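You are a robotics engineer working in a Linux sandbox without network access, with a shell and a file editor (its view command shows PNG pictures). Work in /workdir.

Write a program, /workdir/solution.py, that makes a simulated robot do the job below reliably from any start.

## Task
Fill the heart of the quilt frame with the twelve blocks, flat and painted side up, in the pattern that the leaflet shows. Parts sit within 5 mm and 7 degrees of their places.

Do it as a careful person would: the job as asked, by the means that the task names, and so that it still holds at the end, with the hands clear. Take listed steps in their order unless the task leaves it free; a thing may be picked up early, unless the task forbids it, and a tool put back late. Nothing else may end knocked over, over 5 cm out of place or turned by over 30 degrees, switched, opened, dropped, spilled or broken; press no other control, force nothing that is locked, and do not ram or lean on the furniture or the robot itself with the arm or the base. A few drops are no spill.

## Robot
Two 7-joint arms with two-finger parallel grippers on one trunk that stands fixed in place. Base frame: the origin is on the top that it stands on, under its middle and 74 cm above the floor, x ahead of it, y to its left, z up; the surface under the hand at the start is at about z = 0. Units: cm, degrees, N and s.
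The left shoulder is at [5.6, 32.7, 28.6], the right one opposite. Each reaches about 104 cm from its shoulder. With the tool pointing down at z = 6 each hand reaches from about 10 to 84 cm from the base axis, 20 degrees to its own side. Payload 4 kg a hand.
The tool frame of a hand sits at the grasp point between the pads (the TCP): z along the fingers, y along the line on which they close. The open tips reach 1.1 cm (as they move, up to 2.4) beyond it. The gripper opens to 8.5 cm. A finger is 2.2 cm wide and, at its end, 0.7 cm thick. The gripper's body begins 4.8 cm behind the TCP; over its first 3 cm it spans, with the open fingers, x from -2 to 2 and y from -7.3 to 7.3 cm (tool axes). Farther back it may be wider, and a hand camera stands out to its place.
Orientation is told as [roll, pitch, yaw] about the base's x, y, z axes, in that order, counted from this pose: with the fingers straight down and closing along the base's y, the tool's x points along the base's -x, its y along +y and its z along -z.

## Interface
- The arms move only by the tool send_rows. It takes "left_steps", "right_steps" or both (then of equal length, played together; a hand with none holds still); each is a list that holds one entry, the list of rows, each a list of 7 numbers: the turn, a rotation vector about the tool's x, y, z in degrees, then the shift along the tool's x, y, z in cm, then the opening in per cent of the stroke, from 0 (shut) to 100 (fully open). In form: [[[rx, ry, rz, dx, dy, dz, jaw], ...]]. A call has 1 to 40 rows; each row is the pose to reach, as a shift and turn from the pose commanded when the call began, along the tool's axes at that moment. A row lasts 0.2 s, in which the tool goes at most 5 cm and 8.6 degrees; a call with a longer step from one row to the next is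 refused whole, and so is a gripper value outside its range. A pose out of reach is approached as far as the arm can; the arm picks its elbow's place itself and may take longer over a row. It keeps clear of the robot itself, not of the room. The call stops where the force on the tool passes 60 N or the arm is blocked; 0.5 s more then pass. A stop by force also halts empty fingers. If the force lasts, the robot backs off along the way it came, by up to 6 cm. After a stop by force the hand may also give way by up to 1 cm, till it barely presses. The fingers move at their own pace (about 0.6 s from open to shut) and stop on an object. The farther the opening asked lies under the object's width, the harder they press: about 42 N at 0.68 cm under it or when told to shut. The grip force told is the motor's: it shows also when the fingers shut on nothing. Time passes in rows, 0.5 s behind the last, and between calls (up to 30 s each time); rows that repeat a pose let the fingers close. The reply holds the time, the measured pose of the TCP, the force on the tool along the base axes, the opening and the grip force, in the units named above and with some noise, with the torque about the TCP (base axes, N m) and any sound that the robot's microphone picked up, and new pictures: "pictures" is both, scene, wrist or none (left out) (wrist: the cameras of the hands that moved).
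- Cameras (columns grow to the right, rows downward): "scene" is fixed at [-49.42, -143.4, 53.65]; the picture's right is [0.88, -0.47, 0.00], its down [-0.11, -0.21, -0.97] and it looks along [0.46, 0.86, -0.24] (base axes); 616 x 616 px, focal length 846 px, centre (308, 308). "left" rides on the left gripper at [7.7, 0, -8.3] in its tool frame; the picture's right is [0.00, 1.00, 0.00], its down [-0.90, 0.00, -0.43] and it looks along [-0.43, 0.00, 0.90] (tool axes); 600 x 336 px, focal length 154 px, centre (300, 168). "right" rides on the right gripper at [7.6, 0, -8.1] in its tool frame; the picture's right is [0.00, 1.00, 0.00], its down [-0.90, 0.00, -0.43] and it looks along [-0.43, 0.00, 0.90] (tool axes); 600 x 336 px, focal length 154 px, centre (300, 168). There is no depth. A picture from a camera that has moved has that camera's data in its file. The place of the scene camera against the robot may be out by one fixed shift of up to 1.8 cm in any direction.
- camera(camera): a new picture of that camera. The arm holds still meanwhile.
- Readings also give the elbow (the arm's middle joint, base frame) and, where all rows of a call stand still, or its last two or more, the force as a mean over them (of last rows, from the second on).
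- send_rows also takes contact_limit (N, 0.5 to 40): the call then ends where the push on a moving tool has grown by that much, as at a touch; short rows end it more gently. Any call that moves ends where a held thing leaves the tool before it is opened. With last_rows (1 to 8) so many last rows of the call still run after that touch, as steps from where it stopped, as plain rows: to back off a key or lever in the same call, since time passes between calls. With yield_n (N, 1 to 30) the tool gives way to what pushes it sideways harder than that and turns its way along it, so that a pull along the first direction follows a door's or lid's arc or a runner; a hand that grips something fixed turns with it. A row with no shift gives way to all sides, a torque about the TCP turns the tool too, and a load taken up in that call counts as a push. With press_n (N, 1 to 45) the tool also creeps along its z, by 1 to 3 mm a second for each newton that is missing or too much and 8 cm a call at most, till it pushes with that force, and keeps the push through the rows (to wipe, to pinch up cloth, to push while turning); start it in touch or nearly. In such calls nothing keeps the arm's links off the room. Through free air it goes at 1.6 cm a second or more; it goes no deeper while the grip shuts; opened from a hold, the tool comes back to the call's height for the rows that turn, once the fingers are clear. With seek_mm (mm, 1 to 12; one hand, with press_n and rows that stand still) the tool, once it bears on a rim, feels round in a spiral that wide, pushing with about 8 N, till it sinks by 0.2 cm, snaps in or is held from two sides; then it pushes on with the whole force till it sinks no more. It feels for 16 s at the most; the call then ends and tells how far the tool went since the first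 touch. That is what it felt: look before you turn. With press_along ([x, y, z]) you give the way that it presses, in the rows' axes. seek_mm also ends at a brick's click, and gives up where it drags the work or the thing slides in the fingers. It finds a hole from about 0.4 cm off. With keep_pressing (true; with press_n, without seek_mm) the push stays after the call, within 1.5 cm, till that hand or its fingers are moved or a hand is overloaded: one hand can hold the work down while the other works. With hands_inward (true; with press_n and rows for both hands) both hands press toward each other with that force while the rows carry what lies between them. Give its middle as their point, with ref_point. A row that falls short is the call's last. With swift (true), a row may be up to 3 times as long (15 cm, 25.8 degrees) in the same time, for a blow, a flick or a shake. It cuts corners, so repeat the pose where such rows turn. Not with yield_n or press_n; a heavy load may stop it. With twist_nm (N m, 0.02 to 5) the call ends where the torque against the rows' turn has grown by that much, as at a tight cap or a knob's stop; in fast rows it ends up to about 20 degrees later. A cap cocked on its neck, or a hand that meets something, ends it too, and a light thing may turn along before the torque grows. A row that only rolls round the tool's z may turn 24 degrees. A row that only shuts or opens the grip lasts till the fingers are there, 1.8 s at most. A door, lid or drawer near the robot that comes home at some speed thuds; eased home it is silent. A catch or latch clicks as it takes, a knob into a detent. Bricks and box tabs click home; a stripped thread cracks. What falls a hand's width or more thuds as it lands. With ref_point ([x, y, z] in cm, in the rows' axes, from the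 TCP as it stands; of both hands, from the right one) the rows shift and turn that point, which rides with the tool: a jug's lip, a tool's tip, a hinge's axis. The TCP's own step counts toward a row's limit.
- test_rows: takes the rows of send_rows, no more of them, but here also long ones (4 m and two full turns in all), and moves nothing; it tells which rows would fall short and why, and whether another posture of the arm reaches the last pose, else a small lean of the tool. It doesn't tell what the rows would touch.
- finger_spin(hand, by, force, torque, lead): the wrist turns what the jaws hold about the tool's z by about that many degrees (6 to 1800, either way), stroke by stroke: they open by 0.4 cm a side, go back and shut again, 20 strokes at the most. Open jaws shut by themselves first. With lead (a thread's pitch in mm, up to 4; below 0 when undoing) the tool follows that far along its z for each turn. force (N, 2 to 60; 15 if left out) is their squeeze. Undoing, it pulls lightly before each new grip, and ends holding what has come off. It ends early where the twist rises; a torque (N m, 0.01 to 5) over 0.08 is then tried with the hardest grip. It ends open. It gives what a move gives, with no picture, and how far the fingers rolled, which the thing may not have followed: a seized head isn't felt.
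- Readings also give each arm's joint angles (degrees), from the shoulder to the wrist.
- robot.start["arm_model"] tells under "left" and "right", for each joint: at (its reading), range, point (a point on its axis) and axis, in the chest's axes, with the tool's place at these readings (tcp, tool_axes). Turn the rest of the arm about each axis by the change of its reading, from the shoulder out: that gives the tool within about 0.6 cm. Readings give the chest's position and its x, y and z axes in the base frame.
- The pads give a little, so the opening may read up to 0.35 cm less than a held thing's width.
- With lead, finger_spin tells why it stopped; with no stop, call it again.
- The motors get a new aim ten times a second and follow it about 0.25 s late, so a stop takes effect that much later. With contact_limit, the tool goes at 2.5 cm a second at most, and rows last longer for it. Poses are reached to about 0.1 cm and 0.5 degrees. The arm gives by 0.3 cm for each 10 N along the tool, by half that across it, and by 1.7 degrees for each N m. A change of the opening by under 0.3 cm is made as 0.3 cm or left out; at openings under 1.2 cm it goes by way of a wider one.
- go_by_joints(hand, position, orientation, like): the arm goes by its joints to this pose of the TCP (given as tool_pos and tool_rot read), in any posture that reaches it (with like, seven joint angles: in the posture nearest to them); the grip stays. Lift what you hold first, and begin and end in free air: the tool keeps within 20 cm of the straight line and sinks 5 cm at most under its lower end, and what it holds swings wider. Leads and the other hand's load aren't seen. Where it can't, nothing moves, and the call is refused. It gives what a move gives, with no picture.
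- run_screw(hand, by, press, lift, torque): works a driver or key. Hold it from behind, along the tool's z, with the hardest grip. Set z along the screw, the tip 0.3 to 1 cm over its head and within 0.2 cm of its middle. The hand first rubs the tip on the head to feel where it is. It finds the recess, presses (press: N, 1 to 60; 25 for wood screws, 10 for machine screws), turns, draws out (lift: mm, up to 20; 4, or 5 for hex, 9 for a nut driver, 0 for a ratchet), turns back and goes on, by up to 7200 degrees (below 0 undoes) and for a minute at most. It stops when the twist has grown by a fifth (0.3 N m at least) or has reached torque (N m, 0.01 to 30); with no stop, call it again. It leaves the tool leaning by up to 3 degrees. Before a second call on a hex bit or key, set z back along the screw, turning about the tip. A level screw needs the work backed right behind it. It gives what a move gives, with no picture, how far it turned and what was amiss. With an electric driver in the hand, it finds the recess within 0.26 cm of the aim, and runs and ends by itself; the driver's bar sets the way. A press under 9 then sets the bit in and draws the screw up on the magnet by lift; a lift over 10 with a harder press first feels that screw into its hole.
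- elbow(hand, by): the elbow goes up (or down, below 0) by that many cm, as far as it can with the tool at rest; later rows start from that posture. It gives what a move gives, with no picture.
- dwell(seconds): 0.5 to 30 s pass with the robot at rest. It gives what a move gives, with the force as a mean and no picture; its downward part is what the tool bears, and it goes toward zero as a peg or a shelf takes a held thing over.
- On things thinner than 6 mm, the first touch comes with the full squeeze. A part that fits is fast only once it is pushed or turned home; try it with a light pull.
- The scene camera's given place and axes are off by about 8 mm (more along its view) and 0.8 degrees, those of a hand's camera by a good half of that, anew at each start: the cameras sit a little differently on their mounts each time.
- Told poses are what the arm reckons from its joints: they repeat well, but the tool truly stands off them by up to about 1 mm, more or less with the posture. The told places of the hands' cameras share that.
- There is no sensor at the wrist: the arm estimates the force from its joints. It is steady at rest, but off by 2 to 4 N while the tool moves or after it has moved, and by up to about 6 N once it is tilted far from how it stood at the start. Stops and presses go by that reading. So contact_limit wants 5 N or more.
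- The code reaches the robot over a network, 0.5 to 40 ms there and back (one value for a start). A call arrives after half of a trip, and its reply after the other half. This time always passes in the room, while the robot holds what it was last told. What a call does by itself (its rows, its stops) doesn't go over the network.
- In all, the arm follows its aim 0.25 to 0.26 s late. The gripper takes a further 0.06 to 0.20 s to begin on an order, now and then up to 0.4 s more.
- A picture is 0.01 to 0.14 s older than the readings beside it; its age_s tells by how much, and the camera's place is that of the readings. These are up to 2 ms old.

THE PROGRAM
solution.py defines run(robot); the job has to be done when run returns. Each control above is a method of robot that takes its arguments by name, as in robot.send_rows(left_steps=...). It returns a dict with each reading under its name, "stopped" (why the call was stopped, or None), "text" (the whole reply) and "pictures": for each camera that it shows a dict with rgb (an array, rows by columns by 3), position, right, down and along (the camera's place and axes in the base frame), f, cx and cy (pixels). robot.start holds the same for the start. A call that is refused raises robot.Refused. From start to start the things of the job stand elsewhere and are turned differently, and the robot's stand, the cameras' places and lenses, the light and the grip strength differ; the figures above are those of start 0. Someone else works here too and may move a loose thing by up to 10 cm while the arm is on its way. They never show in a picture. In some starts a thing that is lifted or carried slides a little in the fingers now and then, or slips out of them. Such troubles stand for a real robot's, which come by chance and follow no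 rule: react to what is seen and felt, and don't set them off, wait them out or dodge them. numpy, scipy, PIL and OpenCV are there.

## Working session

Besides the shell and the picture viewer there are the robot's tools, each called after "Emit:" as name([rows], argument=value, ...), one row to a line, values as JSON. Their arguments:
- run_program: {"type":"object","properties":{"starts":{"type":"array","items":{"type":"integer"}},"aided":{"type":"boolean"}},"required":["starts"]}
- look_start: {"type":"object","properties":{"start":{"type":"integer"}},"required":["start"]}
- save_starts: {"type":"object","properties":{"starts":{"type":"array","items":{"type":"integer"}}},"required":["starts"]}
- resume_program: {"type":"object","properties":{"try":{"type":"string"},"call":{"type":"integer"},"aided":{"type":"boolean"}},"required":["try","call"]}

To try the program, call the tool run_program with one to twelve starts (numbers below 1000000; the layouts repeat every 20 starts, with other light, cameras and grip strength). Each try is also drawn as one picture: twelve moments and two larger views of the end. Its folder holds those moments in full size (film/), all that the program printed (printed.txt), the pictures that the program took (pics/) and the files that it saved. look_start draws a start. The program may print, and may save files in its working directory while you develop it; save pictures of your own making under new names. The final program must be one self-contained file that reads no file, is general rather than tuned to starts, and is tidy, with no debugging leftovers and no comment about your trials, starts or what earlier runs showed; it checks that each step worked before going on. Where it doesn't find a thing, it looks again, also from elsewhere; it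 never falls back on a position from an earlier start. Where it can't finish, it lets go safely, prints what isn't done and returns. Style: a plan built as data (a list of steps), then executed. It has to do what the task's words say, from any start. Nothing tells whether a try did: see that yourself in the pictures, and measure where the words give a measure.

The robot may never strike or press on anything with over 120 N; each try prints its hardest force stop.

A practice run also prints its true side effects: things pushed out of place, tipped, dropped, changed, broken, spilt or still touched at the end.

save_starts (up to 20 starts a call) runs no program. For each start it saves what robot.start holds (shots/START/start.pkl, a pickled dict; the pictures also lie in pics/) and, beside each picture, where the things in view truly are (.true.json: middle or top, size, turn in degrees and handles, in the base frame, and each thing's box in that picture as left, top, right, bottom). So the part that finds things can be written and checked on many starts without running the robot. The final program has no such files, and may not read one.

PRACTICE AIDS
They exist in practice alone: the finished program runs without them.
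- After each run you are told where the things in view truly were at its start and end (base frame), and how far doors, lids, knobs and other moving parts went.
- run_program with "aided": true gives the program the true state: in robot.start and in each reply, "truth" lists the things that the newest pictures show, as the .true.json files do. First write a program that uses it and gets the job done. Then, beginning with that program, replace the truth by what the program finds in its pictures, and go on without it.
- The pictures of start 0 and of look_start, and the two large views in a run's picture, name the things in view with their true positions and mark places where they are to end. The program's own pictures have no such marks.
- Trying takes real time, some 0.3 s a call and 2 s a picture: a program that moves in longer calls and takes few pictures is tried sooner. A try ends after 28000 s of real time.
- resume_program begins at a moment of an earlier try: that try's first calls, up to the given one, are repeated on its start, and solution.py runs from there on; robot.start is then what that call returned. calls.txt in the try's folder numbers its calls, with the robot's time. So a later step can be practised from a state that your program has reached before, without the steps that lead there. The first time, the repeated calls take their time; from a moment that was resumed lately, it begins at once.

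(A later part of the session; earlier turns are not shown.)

```bash
cd /workdir && cat src/f_grips.py src/z_dev.py tmp/dbg.py
```

```text
# ---------------------------------------------------------------- how to take a block and where to let it go

BITE = 0.55         # the fingers take only the top of a block, so that they stay above its neighbours in the frame
HOVER = 7.0         # the fingertips' level before they go down
SPARE = 1.4         # the fingers open this much wider than a block
TILTS = {0: 0, 10: 20, -10: 28, 20: 50, -20: 85, 30: 120, -30: 220, 42: 260}     # the hand's lean and its cost
LAYING_TILTS = (-20, 30)


@dataclass(eq=False)
class Grip:
    place: np.ndarray       # of the tool, in the block's axes
    tilt: float
    cost: float

    def low(self, block):
        return block @ self.place

    def high(self, block):
        return lifted(block @ self.place, max(HOVER + BITE - block[2, 3], 3))


def grips_of(kind):
    """The ways to take a block across its width, with the hand leaning along its length."""
    grips = []
    shifts = (0, -2, 2) if np.sort(abs(kind.outline[:, 0]))[0] > 3.2 else (0,)
    for yaw, shift, (tilt, cost) in itertools.product(range(0, 360, 90 if len(kind.turns) == 4 else 180), shifts, TILTS.items()):
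        side = 1 if tilt >= 0 else -1
        lowest_corner = pose(yaw=yaw) @ pose(shift + side * 1.1 * np.exp(-abs(tilt) / 20), 0, -BITE, pitch=tilt)
        grips.append(Grip(lowest_corner @ pose(-side * 1.1, 0, FINGERTIP) @ DOWN, tilt, cost + 15 * abs(shift)))
    return grips


def fingers_fit(kind, tool, neighbours):
    """Whether the open fingers come down clear of the neighbours' outlines."""
    prints = [rectangle(1.4, 0.7) + [0, side * (kind.width + SPARE + 0.8) / 2] for side in (-1, 1)]
    prints = [carried(tool, raised(outline[::-1], FINGERTIP))[:, :2] for outline in prints]
    return all(separation(outline, other)[0] > 0 for outline in prints for other in neighbours)


@dataclass(eq=False)
class Move:
    """One arm takes a block with one grip, from a posture over it to a posture over the target."""
    arm: Arm
    grip: Grip
    source: np.ndarray
    target: np.ndarray
    over_source: np.ndarray
    over_target: np.ndarray
    cost: float


def moves_of(arms, kind, source, targets, neighbours, tilts=(-90, 90)):
    """The ways to bring a block to one of the targets with one grip, the easiest first."""
    grips = [grip for grip in grips_of(kind) if tilts[0] <= grip.tilt <= tilts[1] and fingers_fit(kind, grip.low(source), neighbours)]
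    moves = []
    for arm in arms:
        taken, over_source, source_cost = arm.options([g.high(source) for g in grips], [g.low(source) for g in grips])
        source_cost = source_cost + 0.25 * effort(over_source, arm.joints)
        pairs = list(itertools.product(np.unique(taken), targets))
        left, over_target, target_cost = arm.options([grips[i].high(t) for i, t in pairs], [grips[i].low(t) for i, t in pairs])
        for pair in np.unique(left):
            i, target = pairs[pair]
            firsts, lasts = over_source[taken == i], over_target[left == pair]
            costs = source_cost[taken == i, None] + target_cost[left == pair] + 0.5 * effort(firsts[:, None], lasts)
            a, b = np.unravel_index(np.argmin(costs), costs.shape)
            moves.append(Move(arm, grips[i], source, target, firsts[a], lasts[b], costs[a, b] + grips[i].cost))
    return sorted(moves, key=lambda move: move.cost)


def fitting_places(slot, laid, empty):
    """In the frame: where a block enters its slot most freely, where it leaves the most room, and the first's gap."""
    shifts = np.stack(np.meshgrid(*[np.linspace(-0.4, 0.4, 41)] * 2), -1).reshape(-1, 2)
    off, planned = np.linalg.norm(shifts, axis=1), slot.kind.lying(slot.place)
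    there = [o for o in [*sides_of(HEART)[..., :2], *laid] if separation(planned, o)[0] < 0.8]
    coming = [o for o in empty if separation(planned, o)[0] < 0.2]
    places, gaps, entering, resting = [], [], [], []
    for yaw in np.arange(-2, 2.1, 0.5):
        turned = slot.place @ pose(yaw=yaw)
        outline = slot.kind.lying(turned)
        gap = np.min([separation(outline, other, shifts) for other in there] + [np.ones(len(shifts))], 0)
        crowding = sum(np.exp(-separation(outline, other, shifts) / 0.2) for other in coming)
        places.append(turned)
        gaps.append(gap)
        entering.append(np.minimum(gap, 0.3) - 0.15 * off - 0.01 * abs(yaw))
        resting.append(30 * np.minimum(gap - 0.05, 0) - crowding - 30 * np.maximum(off - 0.22, 0) - 0.2 * abs(yaw) - off)
    best = [np.unravel_index(np.argmax(score), np.shape(score)) for score in (entering, resting if coming else entering)]
    entry, rest = (pose(*shifts[j]) @ places[i] for i, j in best)
    return entry, rest, np.array(gaps)[best[0]]


import pickle, time, traceback
np.set_printoptions(precision=2, suppress=True, linewidth=200)
_LOG, _T = [], []
def trace(*a):
    line = f"[{len(_LOG)}] " + " ".join(str(x) for x in a); _T.append(line)
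    if globals().get("ECHO"): print(line)
class _Rec:
    def __init__(s, robot): s.r = robot; s.start = robot.start; s.Refused = robot.Refused
    def __getattr__(s, name):
        def call(**kw):
            try: rep = getattr(s.r, name)(**kw)
            except s.Refused as e:
                _LOG.append((name, kw, str(e))); trace("REFUSED", name, str(e)[:200]); raise
            keep = dict(rep); keep["pictures"] = {k: {**p, "rgb": cv2.imencode(".png", p["rgb"])[1]} for k, p in rep.get("pictures", {}).items()}
            _LOG.append((name, kw, keep))
            if rep.get("stopped"): trace("STOPPED", name, rep["stopped"][:160])
            if name == "go_by_joints" and abs(np.array(rep[kw["hand"] + "_joint angles"]) - kw["like"]).max() > 4: trace("POSTURE OFF", np.array(rep[kw["hand"] + "_joint angles"]) - kw["like"])
            for line in rep.get("text", "").split("\n"):
                if any(w in line for w in ("sound", "thud", "short")): trace("TEXT", line[:160])
            return rep
        return call
_run = run
def run(robot):
    t0 = time.process_time()
    try: _run(_Rec(robot))
    except Exception: print(traceback.format_exc()[-700:])
    finally:
        pickle.dump((robot.start, _LOG), open("log.pkl", "wb")); open("trace.txt", "w").write("\n".join(_T) + "\n")
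        print("cpu %.0f" % (time.process_time() - t0))
import pickle,sys,glob
src=''.join(open(f).read() for f in sorted(glob.glob('/workdir/src/[a-h]_*.py')))+open('/workdir/src/z_dev.py').read()
exec(src)
class End(BaseException): pass
class Replay:
    class Refused(Exception): pass
    def __init__(s,run,until=10**9,strict=False):
        s.start,s.log=pickle.load(open(glob.glob(f'/workdir/runs/{int(run):03d}_*/log.pkl')[0],'rb')); s.i=0; s.until=until
    def reply(s,i):
        rep=dict(s.log[i][2]); rep['pictures']={k:{**p,'rgb':cv2.imdecode(p['rgb'],1)} for k,p in rep['pictures'].items()}; return rep
    def __getattr__(s,name):
        def call(**kw):
            if s.i>=min(len(s.log),s.until): raise End
            n,k,rep=s.log[s.i]
            if n!=name: print('DIVERGED at',s.i,n,name); raise End
            s.i+=1; _LOG.append(0)
            if isinstance(rep,str): raise s.Refused(rep)
            return s.reply(s.i-1)
        return call
JOB=[]; _init=Job.__init__
def init(s,r): _init(s,r); JOB.append(s)
Job.__init__=init
def replay(run,until=10**9):
    _LOG.clear(); r=Replay(run,until)
    try: _run(r)
    except End: pass
    return JOB[-1],r
def draw(view,sightings=(),hidden=None,k=2,gain=1.2):
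    im=cv2.convertScaleAbs(cv2.resize(view.rgb[:,:,::-1],None,fx=k,fy=k,interpolation=cv2.INTER_CUBIC),alpha=gain)
    if hidden is not None: cv2.drawContours(im,cv2.findContours(cv2.resize(hidden.astype(np.uint8),None,fx=k,fy=k,interpolation=0),cv2.RETR_LIST,cv2.CHAIN_APPROX_NONE)[0],-1,(255,128,0),1)
    for s in sightings:
        for p,m in zip(s.edges.pixels,s.edges.misses(s.place)): cv2.circle(im,tuple(np.round((p+.5)*k-.5).astype(int)),1,(0,255,0) if abs(m)<2 else (0,0,255),-1)
    return im
def grid(ims,n):
    ims=list(ims)+[np.zeros_like(ims[0])]*(-len(ims)%n); cv2.imwrite('/workdir/tmp/a.png',np.vstack([np.hstack(ims[i:i+n]) for i in range(0,len(ims),n)]))
```

```bash
cd /workdir && cat src/g_job.py
```

```text
# ---------------------------------------------------------------- the job

TRIES = 8
SQUEEZE = 1.0       # the fingers are told to shut this far under a block's width


def level(place, z):
    """The same x, y and yaw, lying flat at the level z."""
    x, y, _, _, _, yaw = numbers(place)
    return pose(x, y, z, yaw=yaw)


def apart(first, second):
    return np.linalg.norm(first[:2, 3] - second[:2, 3])


class Job:
    """What is known of the table, and the steps of the work."""

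    def __init__(self, robot):
        self.room = Room()
        left, right = self.arms = [Arm(robot, side, self.room) for side in ("left", "right")]
        left.other, right.other = right, left
        self.survey = [arm.first_view for arm in self.arms]
        self.loose = []         # sightings of the blocks on the table
        self.laid = {}          # for each filled slot, its block's place in the frame
        self.bare = np.zeros(MAP.shape[:2], bool)       # where the table was last seen bare

    # -------- looking

    def size_up_room(self):
        """Find the walls, the leaflets and the frame in the survey's pictures."""
        views = [view for view in self.survey if view.camera.calibrated or not all(arm.camera.calibrated for arm in self.arms)]
        self.room.corner = find_corner(views)
        self.room.leaflets = find_leaflets(views, self.room.corner)
        if self.room.frame is None:
            self.room.frame = find_frame(views, self.room.bodies())
        if all(arm.camera.calibrated for arm in self.arms):
            self.room.doubt = 0.2
            for view in views:
                self.take_in(view)
        trace("room", self.room.corner, [numbers(l)[[0, 1, 5]] for l in self.room.leaflets], None if self.room.frame is None else numbers(self.room.frame)[[0, 1, 5]], len(self.loose))

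    def look_at(self, spot, height, arms, unlike=()):
        """Take a picture from above a spot, with the hand turned away from the yaws in unlike; give the arm and the view."""
        ways = [(yaw, ahead, aside) for yaw in range(0, 360, 45) for ahead in (-10, -2, 6, 14) for aside in (-16, -8, 0, 8, 16)
                if all(abs((yaw - other + 180) % 360 - 180) > 70 for other in unlike)]
        goals = [pose(*spot, height, yaw=yaw) @ pose(ahead, aside) @ DOWN for yaw, ahead, aside in ways]
        askew = np.array([0.8 * (ahead - 4) ** 2 + 0.4 * aside ** 2 for _, ahead, aside in ways])
        choices = []
        for arm in arms:
            which, joints, costs = arm.options(goals)
            choices += zip(costs + askew[which] + 0.4 * effort(joints, arm.joints), itertools.repeat(arm), joints)
        for _, arm, joints in sorted(choices, key=lambda choice: choice[0])[:60:10]:
            try:
                arm.travel(joints)
                return arm, arm.look()
            except NoWay:
                continue
        raise NoWay("no hand gets over that spot")

    def calibrate_camera(self, arm):
        """Look at the same things from three sides, and work out how the hand's camera sits on its mount."""
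        base = arm.chain.shoulder[:2]
        middle = np.array([35.0, 0.0]) if self.room.frame is None else self.room.frame[:2, 3]
        outward = unit(middle - base)
        reach = np.clip(np.linalg.norm(middle - base) - 6, 36, 52)
        views = []
        for farther, aside, height in ((-10, 0, 21), (2, 11, 16), (2, -11, 16), (8, 0, 19), (-8, -12, 15), (-8, 12, 15)):
            spot = base + outward * (reach + farther) + outward[::-1] * [-aside, aside]
            unlike = [numbers(view.tool @ DOWN)[5] for view in views[-2:]]
            try:
                views.append(self.look_at(spot, height, [arm], unlike)[1])
            except NoWay:
                continue
            self.survey.append(views[-1])
            self.size_up_room()
            if len(views) >= 3 and all([self.refine_camera(arm, views) for _ in range(3)][1:]):
                return
        raise Trouble(f"the {arm.side} camera's pictures don't agree")

    def refine_camera(self, arm, views):
        sightings = [seen for view in views for seen in find_blocks(view, self.room.bodies())]
        for view in views if self.room.frame is not None else []:
            if apart(view.eye, self.room.frame) < 35:
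                seen = fit(view, FRAME, self.room.frame, (1, 1, 1, 1, 1, 3), view.hidden(self.room.bodies()[1:]), (9, 6, 3, 1.5))
                if seen.agreement > 0.7 and seen.edges.sought > 60:
                    seen.place = level(seen.place, 0)
                    sightings.append(seen)
        groups = gather(sightings, 2.2 if arm.camera.calibrated else 3.5)
        doubt = calibrate(arm.camera, groups)
        arm.camera.calibrated = doubt.max() < 0.15
        for group in groups:
            if group[0].shape is FRAME:
                self.room.frame = group[0].place
        trace("calibrated", arm.side, numbers(arm.camera.error), doubt, [(g[0].shape is FRAME, len(g)) for g in groups if g[0].shape is FRAME], len(groups))
        return arm.camera.calibrated

    def hiding(self, view):
        """The convex things in and around the frame and in the hands that stand higher than its rim."""
        bodies = [leaflet_corners(foot) for foot in self.room.leaflets]
        bodies += [carried(self.room.frame @ place, slot.kind.corners) for slot, place in self.laid.items()]
        return bodies + self.loads()

    def loads(self):
        return [carried(arm.tool @ arm.load[1], arm.load[0].corners) for arm in self.arms if arm.load]

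    def take_in(self, view):
        """Bring the list of loose blocks and the map of the bare table up to date."""
        bodies = self.room.bodies() + self.loads()
        chart = view.chart("table", 0, bodies)
        self.bare |= chart > 0.5
        hidden = view.hidden(bodies)

        def gone(block):
            column, row = np.round(view.pixels(block.place[:3, 3])).astype(int)
            patch = np.s_[max(row - 1, 0):max(row + 2, 0), max(column - 1, 0):max(column + 2, 0)]
            return view.grain(block.place[:3, 3]) < 0.3 and (view.colours["table"][patch] & ~hidden[patch]).sum() > 7

        self.loose = [block for block in self.loose if not gone(block)]
        for seen in find_blocks(view, bodies):
            known = [block for block in self.loose if apart(block.place, seen.place) < 2.2]
            if all(seen.grain < 1.3 * block.grain or apart(block.place, seen.place) > 1 for block in known):
                self.loose = [block for block in self.loose if block not in known] + [seen]

    def work_area(self):
        """The cells of the map where blocks may lie."""
        beyond = MAP - self.room.corner
        area = (beyond[..., 0] > -80) & (beyond[..., 1] > -105) & (beyond.max(-1) < 0)
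        return area & (self.room.distance(raised(MAP, 1.0)) > 0) & (self.room.height(raised(MAP, 3.0)) > 0)

    def find(self, kind):
        """The loose blocks of that kind; if none is known, look wherever the table hasn't been seen bare."""
        passed = np.zeros(MAP.shape[:2], bool)
        for count in range(5):
            blocks = [block for block in self.loose if block.shape is kind]
            if blocks:
                return blocks
            if count == 10:
                self.bare[:], passed[:] = False, False
            unknown = self.work_area() & ~self.bare & ~passed
            spot = MAP.reshape(-1, 2)[np.argmax(cv2.GaussianBlur(unknown.astype(np.float32), (0, 0), 5 / CELL) * unknown)]
            passed |= np.linalg.norm(MAP - spot, axis=-1) < 11
            trace("search", kind.name, spot)
            try:
                self.take_in(self.look_at(spot, 17 + count % 3 * 2, self.arms)[1])
            except NoWay:
                continue
        raise Trouble(f"no {kind.name} block is to be seen")

    def sight_frame(self, view):
        """The frame's pose as this picture has it, which takes out what the arm is off by in this posture."""
        for reaches in ((3, 2, 1.5), (9, 6, 3, 1.5)):
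            seen = fit(view, FRAME, self.room.frame, (0.5, 0.5, 0.1, 0.1, 0.1, 2), view.hidden(self.hiding(view)), reaches)
            trace("frame", numbers(between(self.room.frame, seen.place)), "doubt", seen.doubt, "agree %.2f" % seen.agreement, seen.edges.sought)
            if seen.agreement > 0.65 and seen.doubt[:2].max() < 0.05:
                self.room.frame = level(seen.place, 0)
                return seen.place
        return None

    def find_frame_again(self):
        """Look for the frame from higher up, around where it last was."""
        near = np.array([35.0, 0.0]) if self.room.frame is None else self.room.frame[:2, 3]
        views = []
        for shift in ((0, 0), (0, 12), (0, -12), (-10, 0), (0, 35), (0, -35)):
            try:
                views.append(self.look_at(near + shift, 20, self.arms)[1])
            except NoWay:
                continue
            frame = find_frame(views, [leaflet_corners(foot) for foot in self.room.leaflets] + self.loads())
            if frame is not None:
                self.room.frame = frame
                if self.sight_frame(views[-1]) is not None:
                    return
        raise Trouble("the frame is not to be seen")

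    def measure_laid(self, view, frame):
        """Measure the blocks in the frame; give the slots whose blocks show lying flat."""
        hidden, flat = view.hidden(self.loads()), []
        for slot, place in self.laid.items():
            seen = fit(view, slot.kind, frame @ place, (0.15, 0.15, 0.02, 0.05, 0.05, 2), hidden, (2.5, 1.5))
            if seen.agreement > 0.7 and seen.doubt[:2].max() < 0.04 and seen.grain < 0.16:
                new = level(between(frame, seen.place), FLOOR + THICK)
                trace("   laid", slot.name, (numbers(new) - numbers(slot.place))[[0, 1]], "yaw %.1f" % numbers(between(slot.place, new))[5], "change", (numbers(new) - numbers(place))[[0, 1, 5]], "agree %.2f" % seen.agreement, seen.edges.sought)
                self.laid[slot] = new
                flat.append(slot)
        return flat

    # -------- choosing

    def neighbours(self, block):
        outlines = [other.shape.lying(other.place) for other in self.loose if other is not block]
        return outlines + [carried(self.room.frame, raised(grown(BORDER, 0.3), 0))[:, :2]]

    def targets(self, slot):
        return [self.room.frame @ slot.place @ turn for turn in slot.kind.turns]

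    def free_spots(self, radius, near, count=10):
        """Spots of bare table in the open, where both arms get to if possible, the handiest first."""
        free = (self.bare & self.work_area()).astype(np.uint8)
        for block in self.loose:
            free &= np.linalg.norm(MAP - block.place[:2, 3], axis=-1) > abs(block.shape.outline).max()
        width = cv2.distanceTransform(free, cv2.DIST_L2, 5) * CELL
        costs = 0.3 * np.linalg.norm(MAP - near, axis=-1) + 4 * np.maximum(14 - self.room.distance(raised(MAP, 12.0)), 0)
        for arm in self.arms:
            costs += np.maximum(abs(np.linalg.norm(MAP - arm.chain.shoulder[:2], axis=-1) - 48) - 16, 0)
        costs = np.where(width > radius, costs + np.maximum(radius + 3 - width, 0), np.inf)
        spots = []
        while len(spots) < count and np.isfinite(costs.min()):
            spots.append(MAP.reshape(-1, 2)[np.argmin(costs)])
            costs[np.linalg.norm(MAP - spots[-1], axis=-1) < 8] = np.inf
        return spots

    def staging_move(self, block, slot):
        """A move to a free spot on the table, from which the block can be taken to its slot more easily."""
        kind, best = block.shape, None
        for spot in self.free_spots(abs(kind.outline).max() + 1.5, block.place[:2, 3], 4):
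            targets = [pose(*spot, THICK, yaw=yaw) for yaw in range(0, 360, 45)]
            for move in moves_of(self.arms, kind, block.place, targets, self.neighbours(block))[:3]:
                onward = moves_of(self.arms, kind, move.target, self.targets(slot), self.neighbours(block), LAYING_TILTS)
                if onward and (best is None or move.cost + onward[0].cost < best[0]):
                    best = move.cost + onward[0].cost, move, onward[0]
        return best

    # -------- handling

    def draw_out(self, block):
        """Draw a block that the fingers can't get around into the open, with their tips on its face."""
        kind, neighbours = block.shape, self.neighbours(block)
        middle, outline = carried(block.place, raised(centre_of(kind.outline), 0)), kind.lying(block.place)
        columns = np.concatenate([arm.chain.column for arm in self.arms])

        def openness(points):
            return np.minimum(self.room.distance(points), ball_distance(points, columns))

        pulls = []
        for way, length in itertools.product(COMPASS[::5], (4, 7, 10)):
            steps = np.linspace(1, length, 6)[:, None] * way
            corners = raised(outline + steps[:, None], 1.0)
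            if (min(separation(outline, other, steps).min() for other in neighbours) > 0.5 and corners[..., 0].min() > self.room.corner[0] - 78
                    and openness(corners).min() > min(openness(raised(outline, 1.0)).min(), 1)):
                end = middle + [*steps[-1], 9]
                spare = min(separation(outline, other, steps[-1:])[0] for other in neighbours)
                pulls.append((min(openness(end[None])[0], 14) + 2 * min(spare, 2.5) - 0.2 * length, steps[-1]))
        leans = [pose(*middle, pitch=tilt, yaw=yaw) @ pose(-1.1 * np.sign(tilt), 0, 2.39) @ DOWN
                 for yaw in range(0, 360, 20) for tilt in (0, 12, -12, 25, -25, 40)]
        for _, pull in sorted(pulls, key=lambda pull: -pull[0])[:8]:
            choices = []
            for arm in self.arms:
                which, joints, costs = arm.options([lifted(lean, HOVER - THICK) for lean in leans], leans, [pose(*pull) @ lean for lean in leans])
                costs = costs + 0.3 * effort(joints, arm.joints) + 400 * (1 + np.array(leans)[which, 2, 2])
                choices += zip(costs, itertools.repeat(arm), joints, which)
            if choices:
                _, arm, joints, which = min(choices, key=lambda choice: choice[0])
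                break
        else:
            raise Trouble(f"no hand gets at the {kind.name} block")
        trace("draw", kind.name, middle, pull, arm.side, numbers(leans[which] @ DOWN))
        arm.set_opening(kind.width + SPARE)
        arm.travel(joints)
        now = self.look_again(arm, block)
        if now is None:
            return
        touch = pose(*(now.place[:2, 3] - block.place[:2, 3])) @ leans[which]
        arm.set_opening(0)
        arm.steer(lifted(touch, 0.4))
        stopped = arm.steer(lifted(touch, -0.3), step=0.1, contact_limit=5)
        trace("touch", arm.tool[2, 3] - touch[2, 3], stopped)
        stopped = arm.steer(pose(*pull) @ arm.tool, step=0.4, press_n=7, press_along=(-arm.tool[2, :3]).tolist())
        trace("drawn", (arm.tool - touch)[:3, 3], stopped)
        arm.steer(lifted(arm.tool, HOVER - THICK))
        arm.set_opening(kind.width + SPARE)
        self.loose.remove(now)
        self.take_in(arm.look())

    def look_again(self, arm, block):
        """From over a block: its new sighting, or None if it is no longer there as it was."""
        view = arm.look()
        self.loose.remove(block)
        self.take_in(view)
        for seen in self.loose:
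            if seen.shape is block.shape and seen.edges.view is view and apart(seen.place, block.place) < 1:
                seen.place = max((seen.place @ turn for turn in seen.shape.turns), key=lambda place: np.trace(between(place, block.place)))
                trace("block", block.shape.name, numbers(seen.place)[[0, 1, 5]], "off", numbers(between(block.place, seen.place))[[0, 1, 5]], "agree %.2f" % seen.agreement)
                if abs(numbers(between(block.place, seen.place))[5]) < 8:
                    return seen
        trace("NOT THERE", block.shape.name, block.place[:2, 3])
        return None

    def pick(self, block, move):
        """Take a block; tell whether it was where the move expected it."""
        arm, kind = move.arm, block.shape
        trace("pick", kind.name, arm.side, "tilt", move.grip.tilt, "cost %.0f" % move.cost, move.over_source.round(), move.over_target.round())
        arm.set_opening(kind.width + SPARE)
        arm.travel(move.over_source, [move.over_target])
        block = self.look_again(arm, block)
        if block is None:
            return False
        low = move.grip.low(level(block.place, THICK))
        if not fingers_fit(kind, low, self.neighbours(block)):
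            return False
        stopped = arm.steer(lifted(low, BITE + 0.6)) or arm.steer(low, step=0.3, contact_limit=8)
        if not stopped:
            self.settle(arm, low)
            arm.set_opening(kind.width - SQUEEZE)
        if stopped or abs(arm.opening - kind.width) > 0.3:
            width = arm.opening
            self.let_go(arm, kind)
            raise Trouble(stopped or f"the fingers shut to {width} cm on the {kind.name} block")
        self.loose.remove(block)
        arm.load = kind, between(arm.tool, level(block.place, THICK))
        trace("gripped", arm.opening, numbers(between(low, arm.tool)))
        arm.steer(lifted(arm.tool, HOVER + BITE - THICK), step=1.5)
        self.check_load(arm)
        return True

    @staticmethod
    def settle(arm, goal):
        """Take out what the tool is still off a goal by."""
        for _ in range(2):
            miss = abs(numbers(between(goal, arm.tool)))
            if miss[:3].max() > 0.04 or miss[3:].max() > 0.25:
                arm.steer(goal)

    @staticmethod
    def check_load(arm):
        kind = arm.load[0]
        if abs(arm.opening - kind.width) > 0.4:
            arm.load = None
            raise Trouble(f"the {kind.name} block has left the fingers")

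    @staticmethod
    def let_go(arm, kind):
        """Open the fingers a little and lift them clear."""
        arm.set_opening(kind.width + 0.6)
        arm.load = None
        tips = carried(arm.tool, np.array([0, 0, FINGERTIP]))
        arm.steer(lifted(arm.tool, max(HOVER + 0.3 - tips[2], 2)), step=1.0)

    def measure_load(self, arm, view):
        """Measure how the block sits in the fingers."""
        kind, held = arm.load
        seen = fit(view, kind, arm.tool @ held, (0.3, 0.1, 0.05, 0.2, 0.5, 1.5), view.hidden(margin=3))
        trace("load", numbers(between(arm.tool @ held, seen.place)), "doubt", seen.doubt, "agree %.2f" % seen.agreement, seen.edges.sought)
        if seen.agreement > 0.6:
            arm.load = kind, between(arm.tool, seen.place)

    def set_down(self, arm, target):
        """Put the block in the fingers on the table, under where the hand hovers."""
        kind, held = arm.load
        low = target @ np.linalg.inv(held)
        if not arm.steer(lifted(low, 1.6)):
            arm.steer(lifted(low, 0.05), step=0.25, contact_limit=6)
        self.let_go(arm, kind)
        self.take_in(arm.look())

    def insert(self, arm, slot, target):
        """Lower the block in the fingers into its slot, ease it toward its neighbours and let it go."""
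        kind = slot.kind
        turn = between(self.room.frame @ slot.place, target)
        for attempt in range(4):
            view = arm.look()
            frame = self.sight_frame(view)
            if frame is None:
                raise Trouble("the frame is not where it was")
            self.measure_load(arm, view)
            to_tool = turn @ np.linalg.inv(arm.load[1])
            laid = [other.kind.lying(place) for other, place in self.laid.items()]
            empty = [other.kind.lying(other.place) for other in SLOTS if other is not slot and other not in self.laid]
            entry, rest, gap = fitting_places(slot, laid, empty)
            bite = -carried(to_tool, raised(rectangle(1.1, 1), FINGERTIP))[:, 2].min()
            height = 0.04 if fingers_fit(kind, rest @ to_tool, laid) and fingers_fit(kind, entry @ to_tool, laid) else bite + 0.1
            above, inside, home = (frame @ lifted(place, up) @ to_tool for place, up in ((entry, THICK + 0.25), (entry, height), (rest, height)))
            arm.steer(above, step=0.5)
            self.settle(arm, above)
            self.check_load(arm)
            miss = numbers(between(above, arm.tool))
            stopped = arm.steer(inside, step=0.15, contact_limit=6)
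            trace("insert", slot.name, "gap %.2f bite %.2f height %.2f" % (gap, bite, height), "miss", miss, "then", numbers(between(inside, arm.tool)), stopped)
            self.check_load(arm)
            if not stopped:
                break
            arm.steer(lifted(above, 0.7), step=0.5)
        else:
            raise Trouble(f"the {slot.name} block meets something on its way in")
        arm.steer(home, step=0.1)
        left_at = level(between(frame, arm.tool @ np.linalg.inv(to_tool)), FLOOR + THICK)
        self.let_go(arm, kind)
        self.laid[slot] = left_at
        view = arm.look()
        frame = self.sight_frame(view)
        if frame is None or slot not in self.measure_laid(view, frame):
            trace("NOT VERIFIED", slot.name)

    def lay(self, slot):
        """Fetch a block for the slot and lay it in, by way of a better spot on the table where it has to be."""
        for _ in range(TRIES):
            blocks = self.find(slot.kind)
            direct = [(move, block) for block in blocks
                      for move in moves_of(self.arms, slot.kind, block.place, self.targets(slot), self.neighbours(block), LAYING_TILTS)[:1]]
            move, block = min(direct, key=lambda pair: pair[0].cost, default=(None, blocks[0]))
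            staging = self.staging_move(block, slot) if move is None or move.cost > 200 else None
            if staging and (move is None or staging[2].cost < move.cost - 80):
                move = staging[1]
                if self.pick(block, move):
                    move.arm.travel(move.over_target)
                    self.check_load(move.arm)
                    self.set_down(move.arm, move.target)
            elif move is None:
                self.draw_out(block)
            elif self.pick(block, move):
                move.arm.travel(move.over_target)
                self.check_load(move.arm)
                return self.insert(move.arm, slot, move.target)
        raise Trouble(f"the {slot.name} block is not in")

    def withdraw(self):
        """Lift the hands clear of the work."""
        for arm in self.arms:
            if arm.tool[2, 3] < 15:
                higher, reached = arm.chain.follow(arm.joints, lifted(arm.tool, 8))
                if reached[0] and arm.clearance(higher)[0][0] > MARGIN:
                    arm.travel(higher[0])


def run(robot):
    job = Job(robot)
    left, right = job.arms
    plan = [("size up the room", job.size_up_room, ()),
            ("calibrate the right camera", job.calibrate_camera, (right,)),
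            ("calibrate the left camera", job.calibrate_camera, (left,)),
            ("size up the room closely", job.size_up_room, ()),
            *[(f"lay the {slot.name} block", job.lay, (slot,)) for slot in SLOTS],
            ("lift the hands clear", job.withdraw, ())]
    for name, step, arguments in plan:
        try:
            step(*arguments)
        except Trouble as trouble:
            print(f"Not done: {name} ({trouble}).")
            trace("NOT DONE", name, trouble, [(a.side, a.tool[:3, 3]) for a in job.arms if a.load])
            for a in job.arms:
                if a.load:
                    a.look(); job.let_go(a, a.load[0]); a.look()
```

```bash
cd /workdir && ls runs && ls runs/009* && cat runs/009*4*/trace.txt | cut -c1-220 | head -230
```

```text
002_start0
003_start0
004_start0
005_start0
006_start14
007_start3
008_start3
009_start0
009_start3
009_start4
runs/009_start0:
calls.txt
film
film.png
log.pkl
pics
printed.txt
solution.py
trace.txt

runs/009_start3:
calls.txt
film
film.png
log.pkl
pics
printed.txt
solution.py
trace.txt

runs/009_start4:
calls.txt
film
film.png
log.pkl
pics
printed.txt
solution.py
trace.txt
[0] room [73.8 50.2] [array([54.4,  5.6,  0. ]), array([ 54. , -73.2,   0. ])] [ 38.8   7.6 -90. ] 0
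[2] room [73.8 50.6] [array([54.4,  5.6,  0. ]), array([ 54. , -73.2,  -1. ])] [ 38.8   7.6 -90. ] 0
[4] room [73.8 50.6] [array([54.8,  6. , -1. ]), array([ 54. , -73.2,  -1. ])] [ 38.8   7.6 -90. ] 0
[6] room [73.8 50.6] [array([54.4,  6.4,  0. ]), array([ 54. , -73.2,  -1. ])] [ 38.8   7.6 -90. ] 0
[6] calibrated right [-0.32 -0.22  0.13  0.32  0.08 -0.45] [0.02 0.02 0.01 0.04 0.02 0.04] [(True, 3)] 8
[6] calibrated right [-0.3  -0.2   0.14  0.39  0.05 -0.4 ] [0.01 0.01 0.01 0.03 0.02 0.04] [(True, 3)] 9
[6] calibrated right [-0.31 -0.2   0.13  0.38  0.06 -0.41] [0.01 0.01 0.01 0.03 0.02 0.04] [(True, 3)] 9
[8] POSTURE OFF [ 2.92 -1.53  4.18 -0.23 -2.    0.91  1.9 ]
[9] room [74.6 49.8] [array([54. ,  5.2,  0. ]), array([ 54. , -73.2,   0. ])] [ 39.01   7.13 -90.38] 0
[11] room [74.6 49.8] [array([54. ,  5.2,  0. ]), array([ 54. , -73.2,   0. ])] [ 39.01   7.13 -90.38] 0
[13] room [74.6 49.8] [array([54. ,  5.2,  0. ]), array([ 54. , -73.2,   0. ])] [ 39.01   7.13 -90.38] 0
[13] calibrated left [-0.08  0.25 -0.17 -0.35 -0.19 -0.28] [0.02 0.02 0.01 0.03 0.04 0.06] [(True, 3)] 8
[13] calibrated left [-0.08  0.24 -0.17 -0.34 -0.17 -0.35] [0.02 0.01 0.01 0.02 0.03 0.05] [(True, 3)] 10
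[13] calibrated left [-0.08  0.24 -0.17 -0.34 -0.17 -0.35] [0.02 0.01 0.01 0.02 0.03 0.05] [(True, 3)] 10
[13] room [74.6 49.8] [array([54. ,  5.2,  0. ]), array([ 54. , -73.2,   0. ])] [ 39.04   7.27 -90.26] 12
[13] pick pink long wedge left tilt 0 cost 61 [-146.  -27. -148.  123.  -25.   36.   13.] [-121.  -34. -154.  108.  -21.   43.   25.]
[16] POSTURE OFF [ 3.24 -0.95  4.32 -0.26 -2.88  1.25  2.69]
[17] block pink long wedge [39.29 25.12  2.86] off [0.05 0.   0.03] agree 0.97
[20] gripped 3.32 [ 0.02  0.02 -0.03  0.1   0.2  -0.04]
[23] frame [-0.06  0.06 -0.01 -0.08 -0.09  0.11] doubt [0.   0.   0.01 0.06 0.04 0.02] agree 1.00 305
[23] load [-0.14 -0.05  0.1  -0.    0.16 -0.11] doubt [0.01 0.01 0.03 0.2  0.3  0.1 ] agree 0.97 62
[27] insert right pink long wedge gap 0.30 bite 0.63 height 0.04 miss [-0.02 -0.03  0.08  0.02  0.03  0.2 ] then [ 0.09  0.01 -0.03  0.02  0.03 -0.2 ] None
[31] frame [ 0.07 -0.04  0.01 -0.    0.02 -0.15] doubt [0.   0.   0.01 0.06 0.04 0.02] agree 1.00 310
[31]    laid right pink long wedge [-0.11  0.06] yaw 0.3 change [-0.05  0.18  0.23] agree 0.93 86
[31] pick pink long wedge left tilt 0 cost 99 [-109.  -69. -148.   29.  -30.   85.   20.] [-126.  -30. -151.  116.  -23.   39.  -54.]
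[35] block pink long wedge [ 34.37 -31.02 103.92] off [0.07 0.02 0.13] agree 0.87
[40] gripped 3.32 [ 0.03 -0.01 -0.08 -0.1  -0.2  -0.18]
[42] POSTURE OFF [ 3.99 -1.18  5.66 -0.02 -4.39  1.32  4.41]
[43] frame [ 0.02 -0.04  0.    0.05 -0.02 -0.04] doubt [0.   0.   0.01 0.06 0.04 0.02] agree 0.98 305
[43] load [ 0.02 -0.    0.09  0.01 -0.29  0.44] doubt [0.01 0.01 0.03 0.2  0.27 0.09] agree 1.00 66
[47] insert left pink long wedge gap 0.13 bite 0.56 height 0.04 miss [-0.02 -0.07  0.04  0.13 -0.11 -0.1 ] then [-0.03  0.04 -0.05 -0.27 -0.01 -0.1 ] None
[51] frame [-0.02  0.01 -0.01  0.   -0.02  0.02] doubt [0.   0.   0.01 0.06 0.04 0.02] agree 0.99 307
[51]    laid right pink long wedge [-0.15  0.07] yaw 0.7 change [-0.04  0.01  0.39] agree 0.94 31
[51]    laid left pink long wedge [-0.35  0.22] yaw -0.2 change [-0.32  0.21  0.04] agree 0.84 89
[51] pick red square right tilt 0 cost 61 [  1.  34.   0. 103.   0.  43. -68.] [ 52.  40.   0.  90.  -0.  50. -97.]
[55] block red square [ 50.92 -32.41  22.68] off [-0.2  -0.1  -0.03] agree 0.00
[60] gripped 3.32 [-0.04  0.05 -0.02 -0.    0.3   0.08]
[63] frame [ 0.12 -0.04 -0.01  0.11  0.06  0.08] doubt [0.   0.   0.   0.04 0.04 0.02] agree 1.00 340
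[63] load [-0.    0.02 -0.   -0.01 -0.04  0.36] doubt [0.3  0.03 0.04 0.19 0.48 0.63] agree 1.00 25
[67] insert middle red square gap 0.31 bite 0.53 height 0.63 miss [-0.08 -0.02 -0.08 -0.07 -0.42 -0.47] then [0.08 0.01 0.08 0.03 0.08 0.13] None
[71] frame [-0.02  0.02 -0.02  0.16  0.01  0.  ] doubt [0.   0.   0.   0.04 0.04 0.02] agree 1.00 340
[71]    laid right pink long wedge [-0.1   0.04] yaw 0.6 change [ 0.05 -0.02 -0.12] agree 1.00 79
[71]    laid left pink long wedge [-0.09  0.04] yaw -0.0 change [ 0.26 -0.18  0.14] agree 0.95 43
[71] NOT VERIFIED middle red square
[71] pick white square right tilt 0 cost 49 [ 38.  24.   0. 123.  -0.  32. -74.] [ 48.  40.   0.  91.  -0.  49. -93.]
[74] block white square [ 32.74 -12.08 -35.78] off [-0.   -0.27  0.64] agree 0.00
[79] gripped 3.32 [ 0.    0.02 -0.06  0.    0.2  -0.18]
[82] frame [ 0.06 -0.02 -0.04  0.11  0.05 -0.  ] doubt [0.   0.   0.01 0.05 0.05 0.02] agree 1.00 292
[82] load [0.17 0.   0.05 0.   0.71 1.24] doubt [0.03 0.1  0.04 0.2  0.37 0.63] agree 0.92 25
[86] insert right white square gap 0.31 bite 0.56 height 0.66 miss [-0.08  0.01  0.05  0.08  0.25  0.42] then [-0.03 -0.02  0.01 -0.02  0.25 -0.08] None
[90] frame [-0.03 -0.03  0.    0.08  0.04 -0.  ] doubt [0.   0.   0.01 0.05 0.05 0.02] agree 1.00 290
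[90]    laid right pink long wedge [-0.02  0.  ] yaw -0.2 change [ 0.07 -0.04 -0.81] agree 0.93 59
[90]    laid left pink long wedge [-0.05  0.04] yaw -0.6 change [ 0.04  0.   -0.61] agree 1.00 33
[90]    laid right white square [-0.   -0.06] yaw -0.3 change [ 0.08 -0.07 -0.41] agree 1.00 39
[90] pick white square left tilt 0 cost 83 [-149.  -43. -106.  126.  -54.   55. -155.] [-130.  -33. -153.  109.  -22.   42. -145.]
[94] block white square [36.88 41.16 50.57] off [-0.06 -0.01 -0.38] agree 1.00
[99] gripped 3.32 [-0.04 -0.02  0.07 -0.1  -0.1   0.37]
[101] POSTURE OFF [ 3.08 -2.71  5.64 -0.42 -3.92  3.1   4.24]
[102] POSTURE OFF [ 4.8  -1.52  7.15 -0.39 -5.36  2.04  4.71]
[103] frame [-0.1   0.06 -0.01  0.08  0.04 -0.07] doubt [0.   0.   0.01 0.06 0.05 0.03] agree 1.00 223
[103] load [ 0.04  0.   -0.03  0.01  0.4  -0.11] doubt [0.03 0.1  0.04 0.2  0.37 0.59] agree 0.96 26
[107] insert left white square gap 0.30 bite 0.60 height 0.70 miss [ 0.    0.01 -0.01  0.47  0.03 -0.16] then [0.03 0.01 0.08 0.18 0.23 0.14] None
[111] frame [ 0.02  0.03  0.04  0.09  0.05 -0.02] doubt [0.   0.   0.01 0.06 0.05 0.03] agree 1.00 225
[111]    laid right pink long wedge [-0.11 -0.07] yaw 0.0 change [-0.08 -0.07  0.22] agree 0.93 56
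[111]    laid left pink long wedge [-0.16 -0.04] yaw 0.0 change [-0.11 -0.08  0.65] agree 0.90 109
[111]    laid right white square [-0.09 -0.15] yaw -1.0 change [-0.09 -0.08 -0.71] agree 1.00 12
[111]    laid left white square [-0.1   0.03] yaw -1.0 change [-0.07 -0.06 -0.91] agree 1.00 39
[111] pick red square right tilt -20 cost 139 [  72.   43.   -0.   88.  -26.   42. -101.] [ 36.  46.   0.  82. -24.  57. -68.]
[115] block red square [ 15.31  24.84 132.18] off [-0.11  0.08  0.21] agree 0.00
[120] gripped 3.32 [-0.04  0.05  0.02  0.29 -0.1  -0.02]
[123] frame [ 0.11 -0.12 -0.05  0.16  0.01  0.04] doubt [0.   0.01 0.01 0.03 0.04 0.02] agree 1.00 267
[123] load [ 0.02 -0.    0.    0.01 -0.01 -0.05] doubt [0.06 0.1  0.04 0.2  0.31 0.71] agree 1.00 27
[127] insert middle red square gap 0.15 bite 0.56 height 0.66 miss [-0.06 -0.03 -0.05  0.23  0.09 -0.06] then [ 0.01  0.03 -0.01  0.23  0.09 -0.06] None
[131] frame [-0.05  0.08 -0.06  0.15  0.05 -0.03] doubt [0.   0.   0.   0.03 0.03 0.02] agree 0.93 373
[131]    laid right pink long wedge [ 0.03 -0.05] yaw 0.0 change [0.14 0.02 0.04] agree 0.90 71
[131]    laid middle red square [-0.13  0.21] yaw 0.5 change [0.08 0.23 0.61] agree 0.83 23
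[131]    laid right white square [ 0.06 -0.14] yaw -0.3 change [0.15 0.01 0.74] agree 1.00 38
[131]    laid left white square [-0.08  0.09] yaw -0.4 change [0.02 0.06 0.68] agree 1.00 31
[131]    laid middle red square [ 0.14 -0.18] yaw -0.6 change [ 0.13 -0.11 -0.52] agree 0.84 38
[131] pick teal wide slant left tilt 0 cost 70 [ -87.  -31. -151.  114.  -23.   40.  -73.] [-128.  -39. -156.   97.  -20.   49.  -65.]
[134] POSTURE OFF [ 3.91 -1.18  5.53 -0.29 -4.02  1.56  3.95]
[135] block teal wide slant [15.62 -4.66 22.88] off [0.09 0.06 0.23] agree 0.00
[140] gripped 3.32 [-0.01  0.04  0.05 -0.1   0.5  -0.02]
[142] POSTURE OFF [ 2.82 -0.84  4.43 -0.36 -3.22  1.19  2.4 ]
[143] frame [-0.12  0.04  0.03  0.14  0.06 -0.02] doubt [0.   0.   0.01 0.03 0.05 0.02] agree 1.00 318
[143] load [-0.17 -0.05  0.06 -0.01  0.48  0.46] doubt [0.02 0.01 0.04 0.2  0.38 0.14] agree 0.98 51
[147] insert right teal wide slant gap 0.14 bite 0.68 height 0.78 miss [-0.12 -0.01 -0.06  0.15  0.28 -0.18] then [-0.01 -0.1   0.03  0.04 -0.22  0.32] None
[151] frame [-0.03 -0.02 -0.01  0.07 -0.01  0.04] doubt [0.   0.   0.01 0.04 0.05 0.02] agree 1.00 309
[151]    laid right pink long wedge [ 0.02 -0.03] yaw -0.6 change [-0.01  0.02 -0.68] agree 0.96 45
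[151]    laid left pink long wedge [-0.12  0.05] yaw -0.0 change [ 0.05  0.09 -0.03] agree 0.99 99
[151]    laid middle red square [-0.24  0.07] yaw 0.6 change [-0.11 -0.14  0.12] agree 0.79 39
[151]    laid right white square [ 0.04 -0.16] yaw 0.2 change [-0.02 -0.03  0.54] agree 1.00 29
[151]    laid left white square [-0.13  0.05] yaw -0.1 change [-0.06 -0.04  0.25] agree 1.00 45
[151]    laid right teal wide slant [-0.05  0.15] yaw -1.2 change [-0.08  0.12 -1.36] agree 0.97 66
[151] pick teal wide slant left tilt 0 cost 62 [-155.  -42. -134.  100.  -37.   53. -138.] [-135.  -34. -153.  108.  -21.   43. -141.]
[153] POSTURE OFF [ 2.94 -2.11  5.52 -0.07 -4.16  2.51  3.45]
[154] block teal wide slant [51.76 34.18 -4.86] off [-0.12  0.03  0.19] agree 0.00
[159] gripped 3.32 [ 0.08 -0.02  0.02  0.2   0.4   0.24]
[161] POSTURE OFF [ 4.   -2.08  6.45 -0.05 -4.4   2.11  3.79]
[162] POSTURE OFF [ 4.38 -1.5   6.69 -0.3  -5.32  1.97  4.98]
[163] frame [0.06 0.03 0.04 0.01 0.03 0.  ] doubt [0.   0.01 0.01 0.07 0.04 0.02] agree 0.99 231
[163] load [ 0.01  0.01  0.02  0.   -0.22 -0.35] doubt [0.02 0.01 0.04 0.2  0.39 0.16] agree 0.98 53
[165] insert left teal wide slant gap 0.13 bite 0.61 height 0.71 miss [-0.02  0.04  0.04 -0.18 -0.03 -0.17] then [ 0.    0.   -0.06 -0.18 -0.03 -0.17] None
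[169] frame [ 0.02  0.01  0.01 -0.01  0.01 -0.02] doubt [0.   0.01 0.01 0.07 0.04 0.03] agree 0.97 241
[169]    laid right pink long wedge [-0.05 -0.15] yaw -0.1 change [-0.07 -0.12  0.56] agree 0.94 65
[169]    laid left pink long wedge [-0.19 -0.01] yaw 0.2 change [-0.07 -0.06  0.2 ] agree 0.95 108
[169]    laid middle red square [-0.28 -0.05] yaw 0.1 change [-0.04 -0.12 -0.47] agree 0.74 39
[169]    laid right white square [-0.   -0.21] yaw -0.5 change [-0.05 -0.04 -0.78] agree 1.00 18
[169]    laid left white square [-0.11 -0.03] yaw -0.4 change [ 0.02 -0.08 -0.29] agree 1.00 31
[169] NOT VERIFIED left teal wide slant
[169] pick red short wedge left tilt -20 cost 167 [-150.  -41. -132.  110.  -15.   38.  109.] [-142.  -45. -159.   86.  -37.   65.  -46.]
[172] block red short wedge [46.95 42.61 90.83] off [ 0.01 -0.07 -0.14] agree 0.95
[179] NOT DONE lay the right red short wedge block the fingers shut to 2.28 cm on the red short wedge block []
[179] pick red short wedge left tilt 0 cost 91 [ -90.  -56. -144.   65.  -32.   69.  -30.] [-126.  -41. -132.  105.  -38.   51.   58.]
[183] POSTURE OFF [ 1.7  -1.1   4.36 -0.19 -3.64  1.35  1.85]
[184] block red short wedge [ 21.08 -25.85 -23.67] off [-0.09  0.05  0.52] agree 1.00
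[188] gripped 3.32 [ 0.    0.02 -0.02  0.2   0.   -0.07]
[191] frame [-0.05 -0.01 -0.02  0.05 -0.03  0.03] doubt [0.01 0.01 0.01 0.03 0.05 0.03] agree 1.00 218
[191] load [-0.14 -0.03 -0.03 -0.   -0.32 -0.07] doubt [0.03 0.03 0.04 0.2  0.34 0.42] agree 0.94 35
[195] STOPPED send_rows stopped in row 6 (left hand): the force on the tool changed by as much as was asked; the commanded pose now lies on the row's line, as far along as the tool got
[195] insert left red short wedge gap 0.10 bite 0.51 height 0.61 miss [ 0.05 -0.01 -0.02 -0.42  0.06  0.07] then [-0.03 -0.01 -1.1   0.08 -0.24 -0.03] stopped in row 6 (left hand): the force on the tool changed by as muc
[197] frame [ 0.01  0.03 -0.01  0.04 -0.01 -0.03] doubt [0.01 0.01 0.01 0.03 0.05 0.03] agree 0.99 222
[197] load [-0.01  0.02 -0.02  0.   -0.13 -0.15] doubt [0.03 0.03 0.04 0.2  0.34 0.43] agree 0.94 34
[201] STOPPED send_rows stopped in row 6 (left hand): the force on the tool changed by as much as was asked; the commanded pose now lies on the row's line, as far along as the tool got
[201] insert left red short wedge gap 0.10 bite 0.49 height 0.59 miss [ 0.01 -0.08 -0.03  0.08  0.02  0.09] then [ 0.02  0.02 -1.09  0.08 -0.08  0.09] stopped in row 6 (left hand): the force on the tool changed by as muc
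[203] frame [-0.02 -0.05 -0.03  0.03  0.01  0.01] doubt [0.01 0.01 0.01 0.03 0.05 0.03] agree 1.00 218
[203] load [-0.   -0.01  0.   -0.    0.16  0.11] doubt [0.03 0.03 0.04 0.2  0.34 0.43] agree 0.91 34
[207] STOPPED send_rows stopped in row 6 (left hand): the force on the tool changed by as much as was asked; the commanded pose now lies on the row's line, as far along as the tool got
[207] insert left red short wedge gap 0.10 bite 0.48 height 0.58 miss [ 0.01 -0.01 -0.01  0.17  0.18  0.18] then [ 0.09 -0.04 -1.06 -0.03 -0.22  0.18] stopped in row 6 (left hand): the force on the tool changed by as muc
[209] frame [ 0.04  0.02 -0.03  0.05 -0.03  0.  ] doubt [0.01 0.01 0.01 0.03 0.05 0.03] agree 0.99 223
[209] load [-0.    0.01  0.   -0.01  0.22 -0.15] doubt [0.03 0.03 0.04 0.2  0.34 0.43] agree 0.91 34
[213] STOPPED send_rows stopped in row 7 (left hand): the force on the tool changed by as much as was asked; the commanded pose now lies on the row's line, as far along as the tool got
[213] insert left red short wedge gap 0.10 bite 0.48 height 0.58 miss [ 0.08  0.   -0.01  0.18  0.02 -0.17] then [ 0.05 -0.03 -1.11  0.08 -0.08  0.33] stopped in row 7 (left hand): the force on the tool changed by as muc
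[214] NOT DONE lay the left red short wedge block the left red short wedge block meets something on its way in [('left', array([45.28, 14.33,  9.02]))]
[218] pick pink slim slant right tilt 0 cost 92 [74. 68. -0. 30.  0. 82.  4.] [42. 44. -0. 83.  0. 54. 48.]
[221] REFUSED go_by_joints it found no way there; nothing moved
[221] NOT DONE lay the right pink slim slant block the right arm refuses the way: it found no way there; nothing moved []
[221] pick pink slim slant right tilt 10 cost 113 [  7.  43.   0.  86. -11.  56. 119.] [ 44.  45.  -0.  80. -10.  48.  52.]
[224] block pink slim slant [ 56.   -21.82 120.02] off [-0.05  0.18  0.95] agree 0.00
[229] gripped 2.32 [ 0.04  0.02 -0.03 -0.04  0.    0.21]
[233] frame [ 0.15 -0.07 -0.02  0.01 -0.05  0.1 ] doubt [0.   0.01 0.01 0.07 0.05 0.03] agree 0.94 201
[233] load [ 0.04 -0.02  0.01  0.    0.07  0.46] doubt [0.02 0.02 0.05 0.2  0.48 0.37] agree 1.00 29
[237] insert left pink slim slant gap 0.12 bite 0.52 height 0.62 miss [ 0.03  0.01 -0.05  0.01  0.18  0.03] then [ 0.04 -0.04 -0.02  0.01  0.08  0.03] None
[241] frame [-0.01  0.01  0.01 -0.01 -0.01 -0.08] doubt [0.   0.01 0.01 0.06 0.05 0.03] agree 0.93 205
[241]    laid right pink long wedge [-0.04 -0.11] yaw 0.1 change [0.01 0.05 0.13] agree 0.94 32
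[241]    laid left pink long wedge [-0.13  0.02] yaw 0.1 change [ 0.06  0.03 -0.12] agree 0.99 89
[241]    laid middle red square [-0.29  0.01] yaw -0.0 change [-0.01  0.06 -0.16] agree 1.00 24
[241]    laid left white square [-0.1  0. ] yaw -0.5 change [ 0.01  0.03 -0.13] agree 1.00 34
[241]    laid right teal wide slant [-0.04  0.15] yaw -1.0 change [0.01 0.   0.14] agree 0.93 15
[241]    laid left pink slim slant [ 0.12 -0.05] yaw -0.0 change [ 0.05 -0.06 -0.11] agree 0.98 46
```

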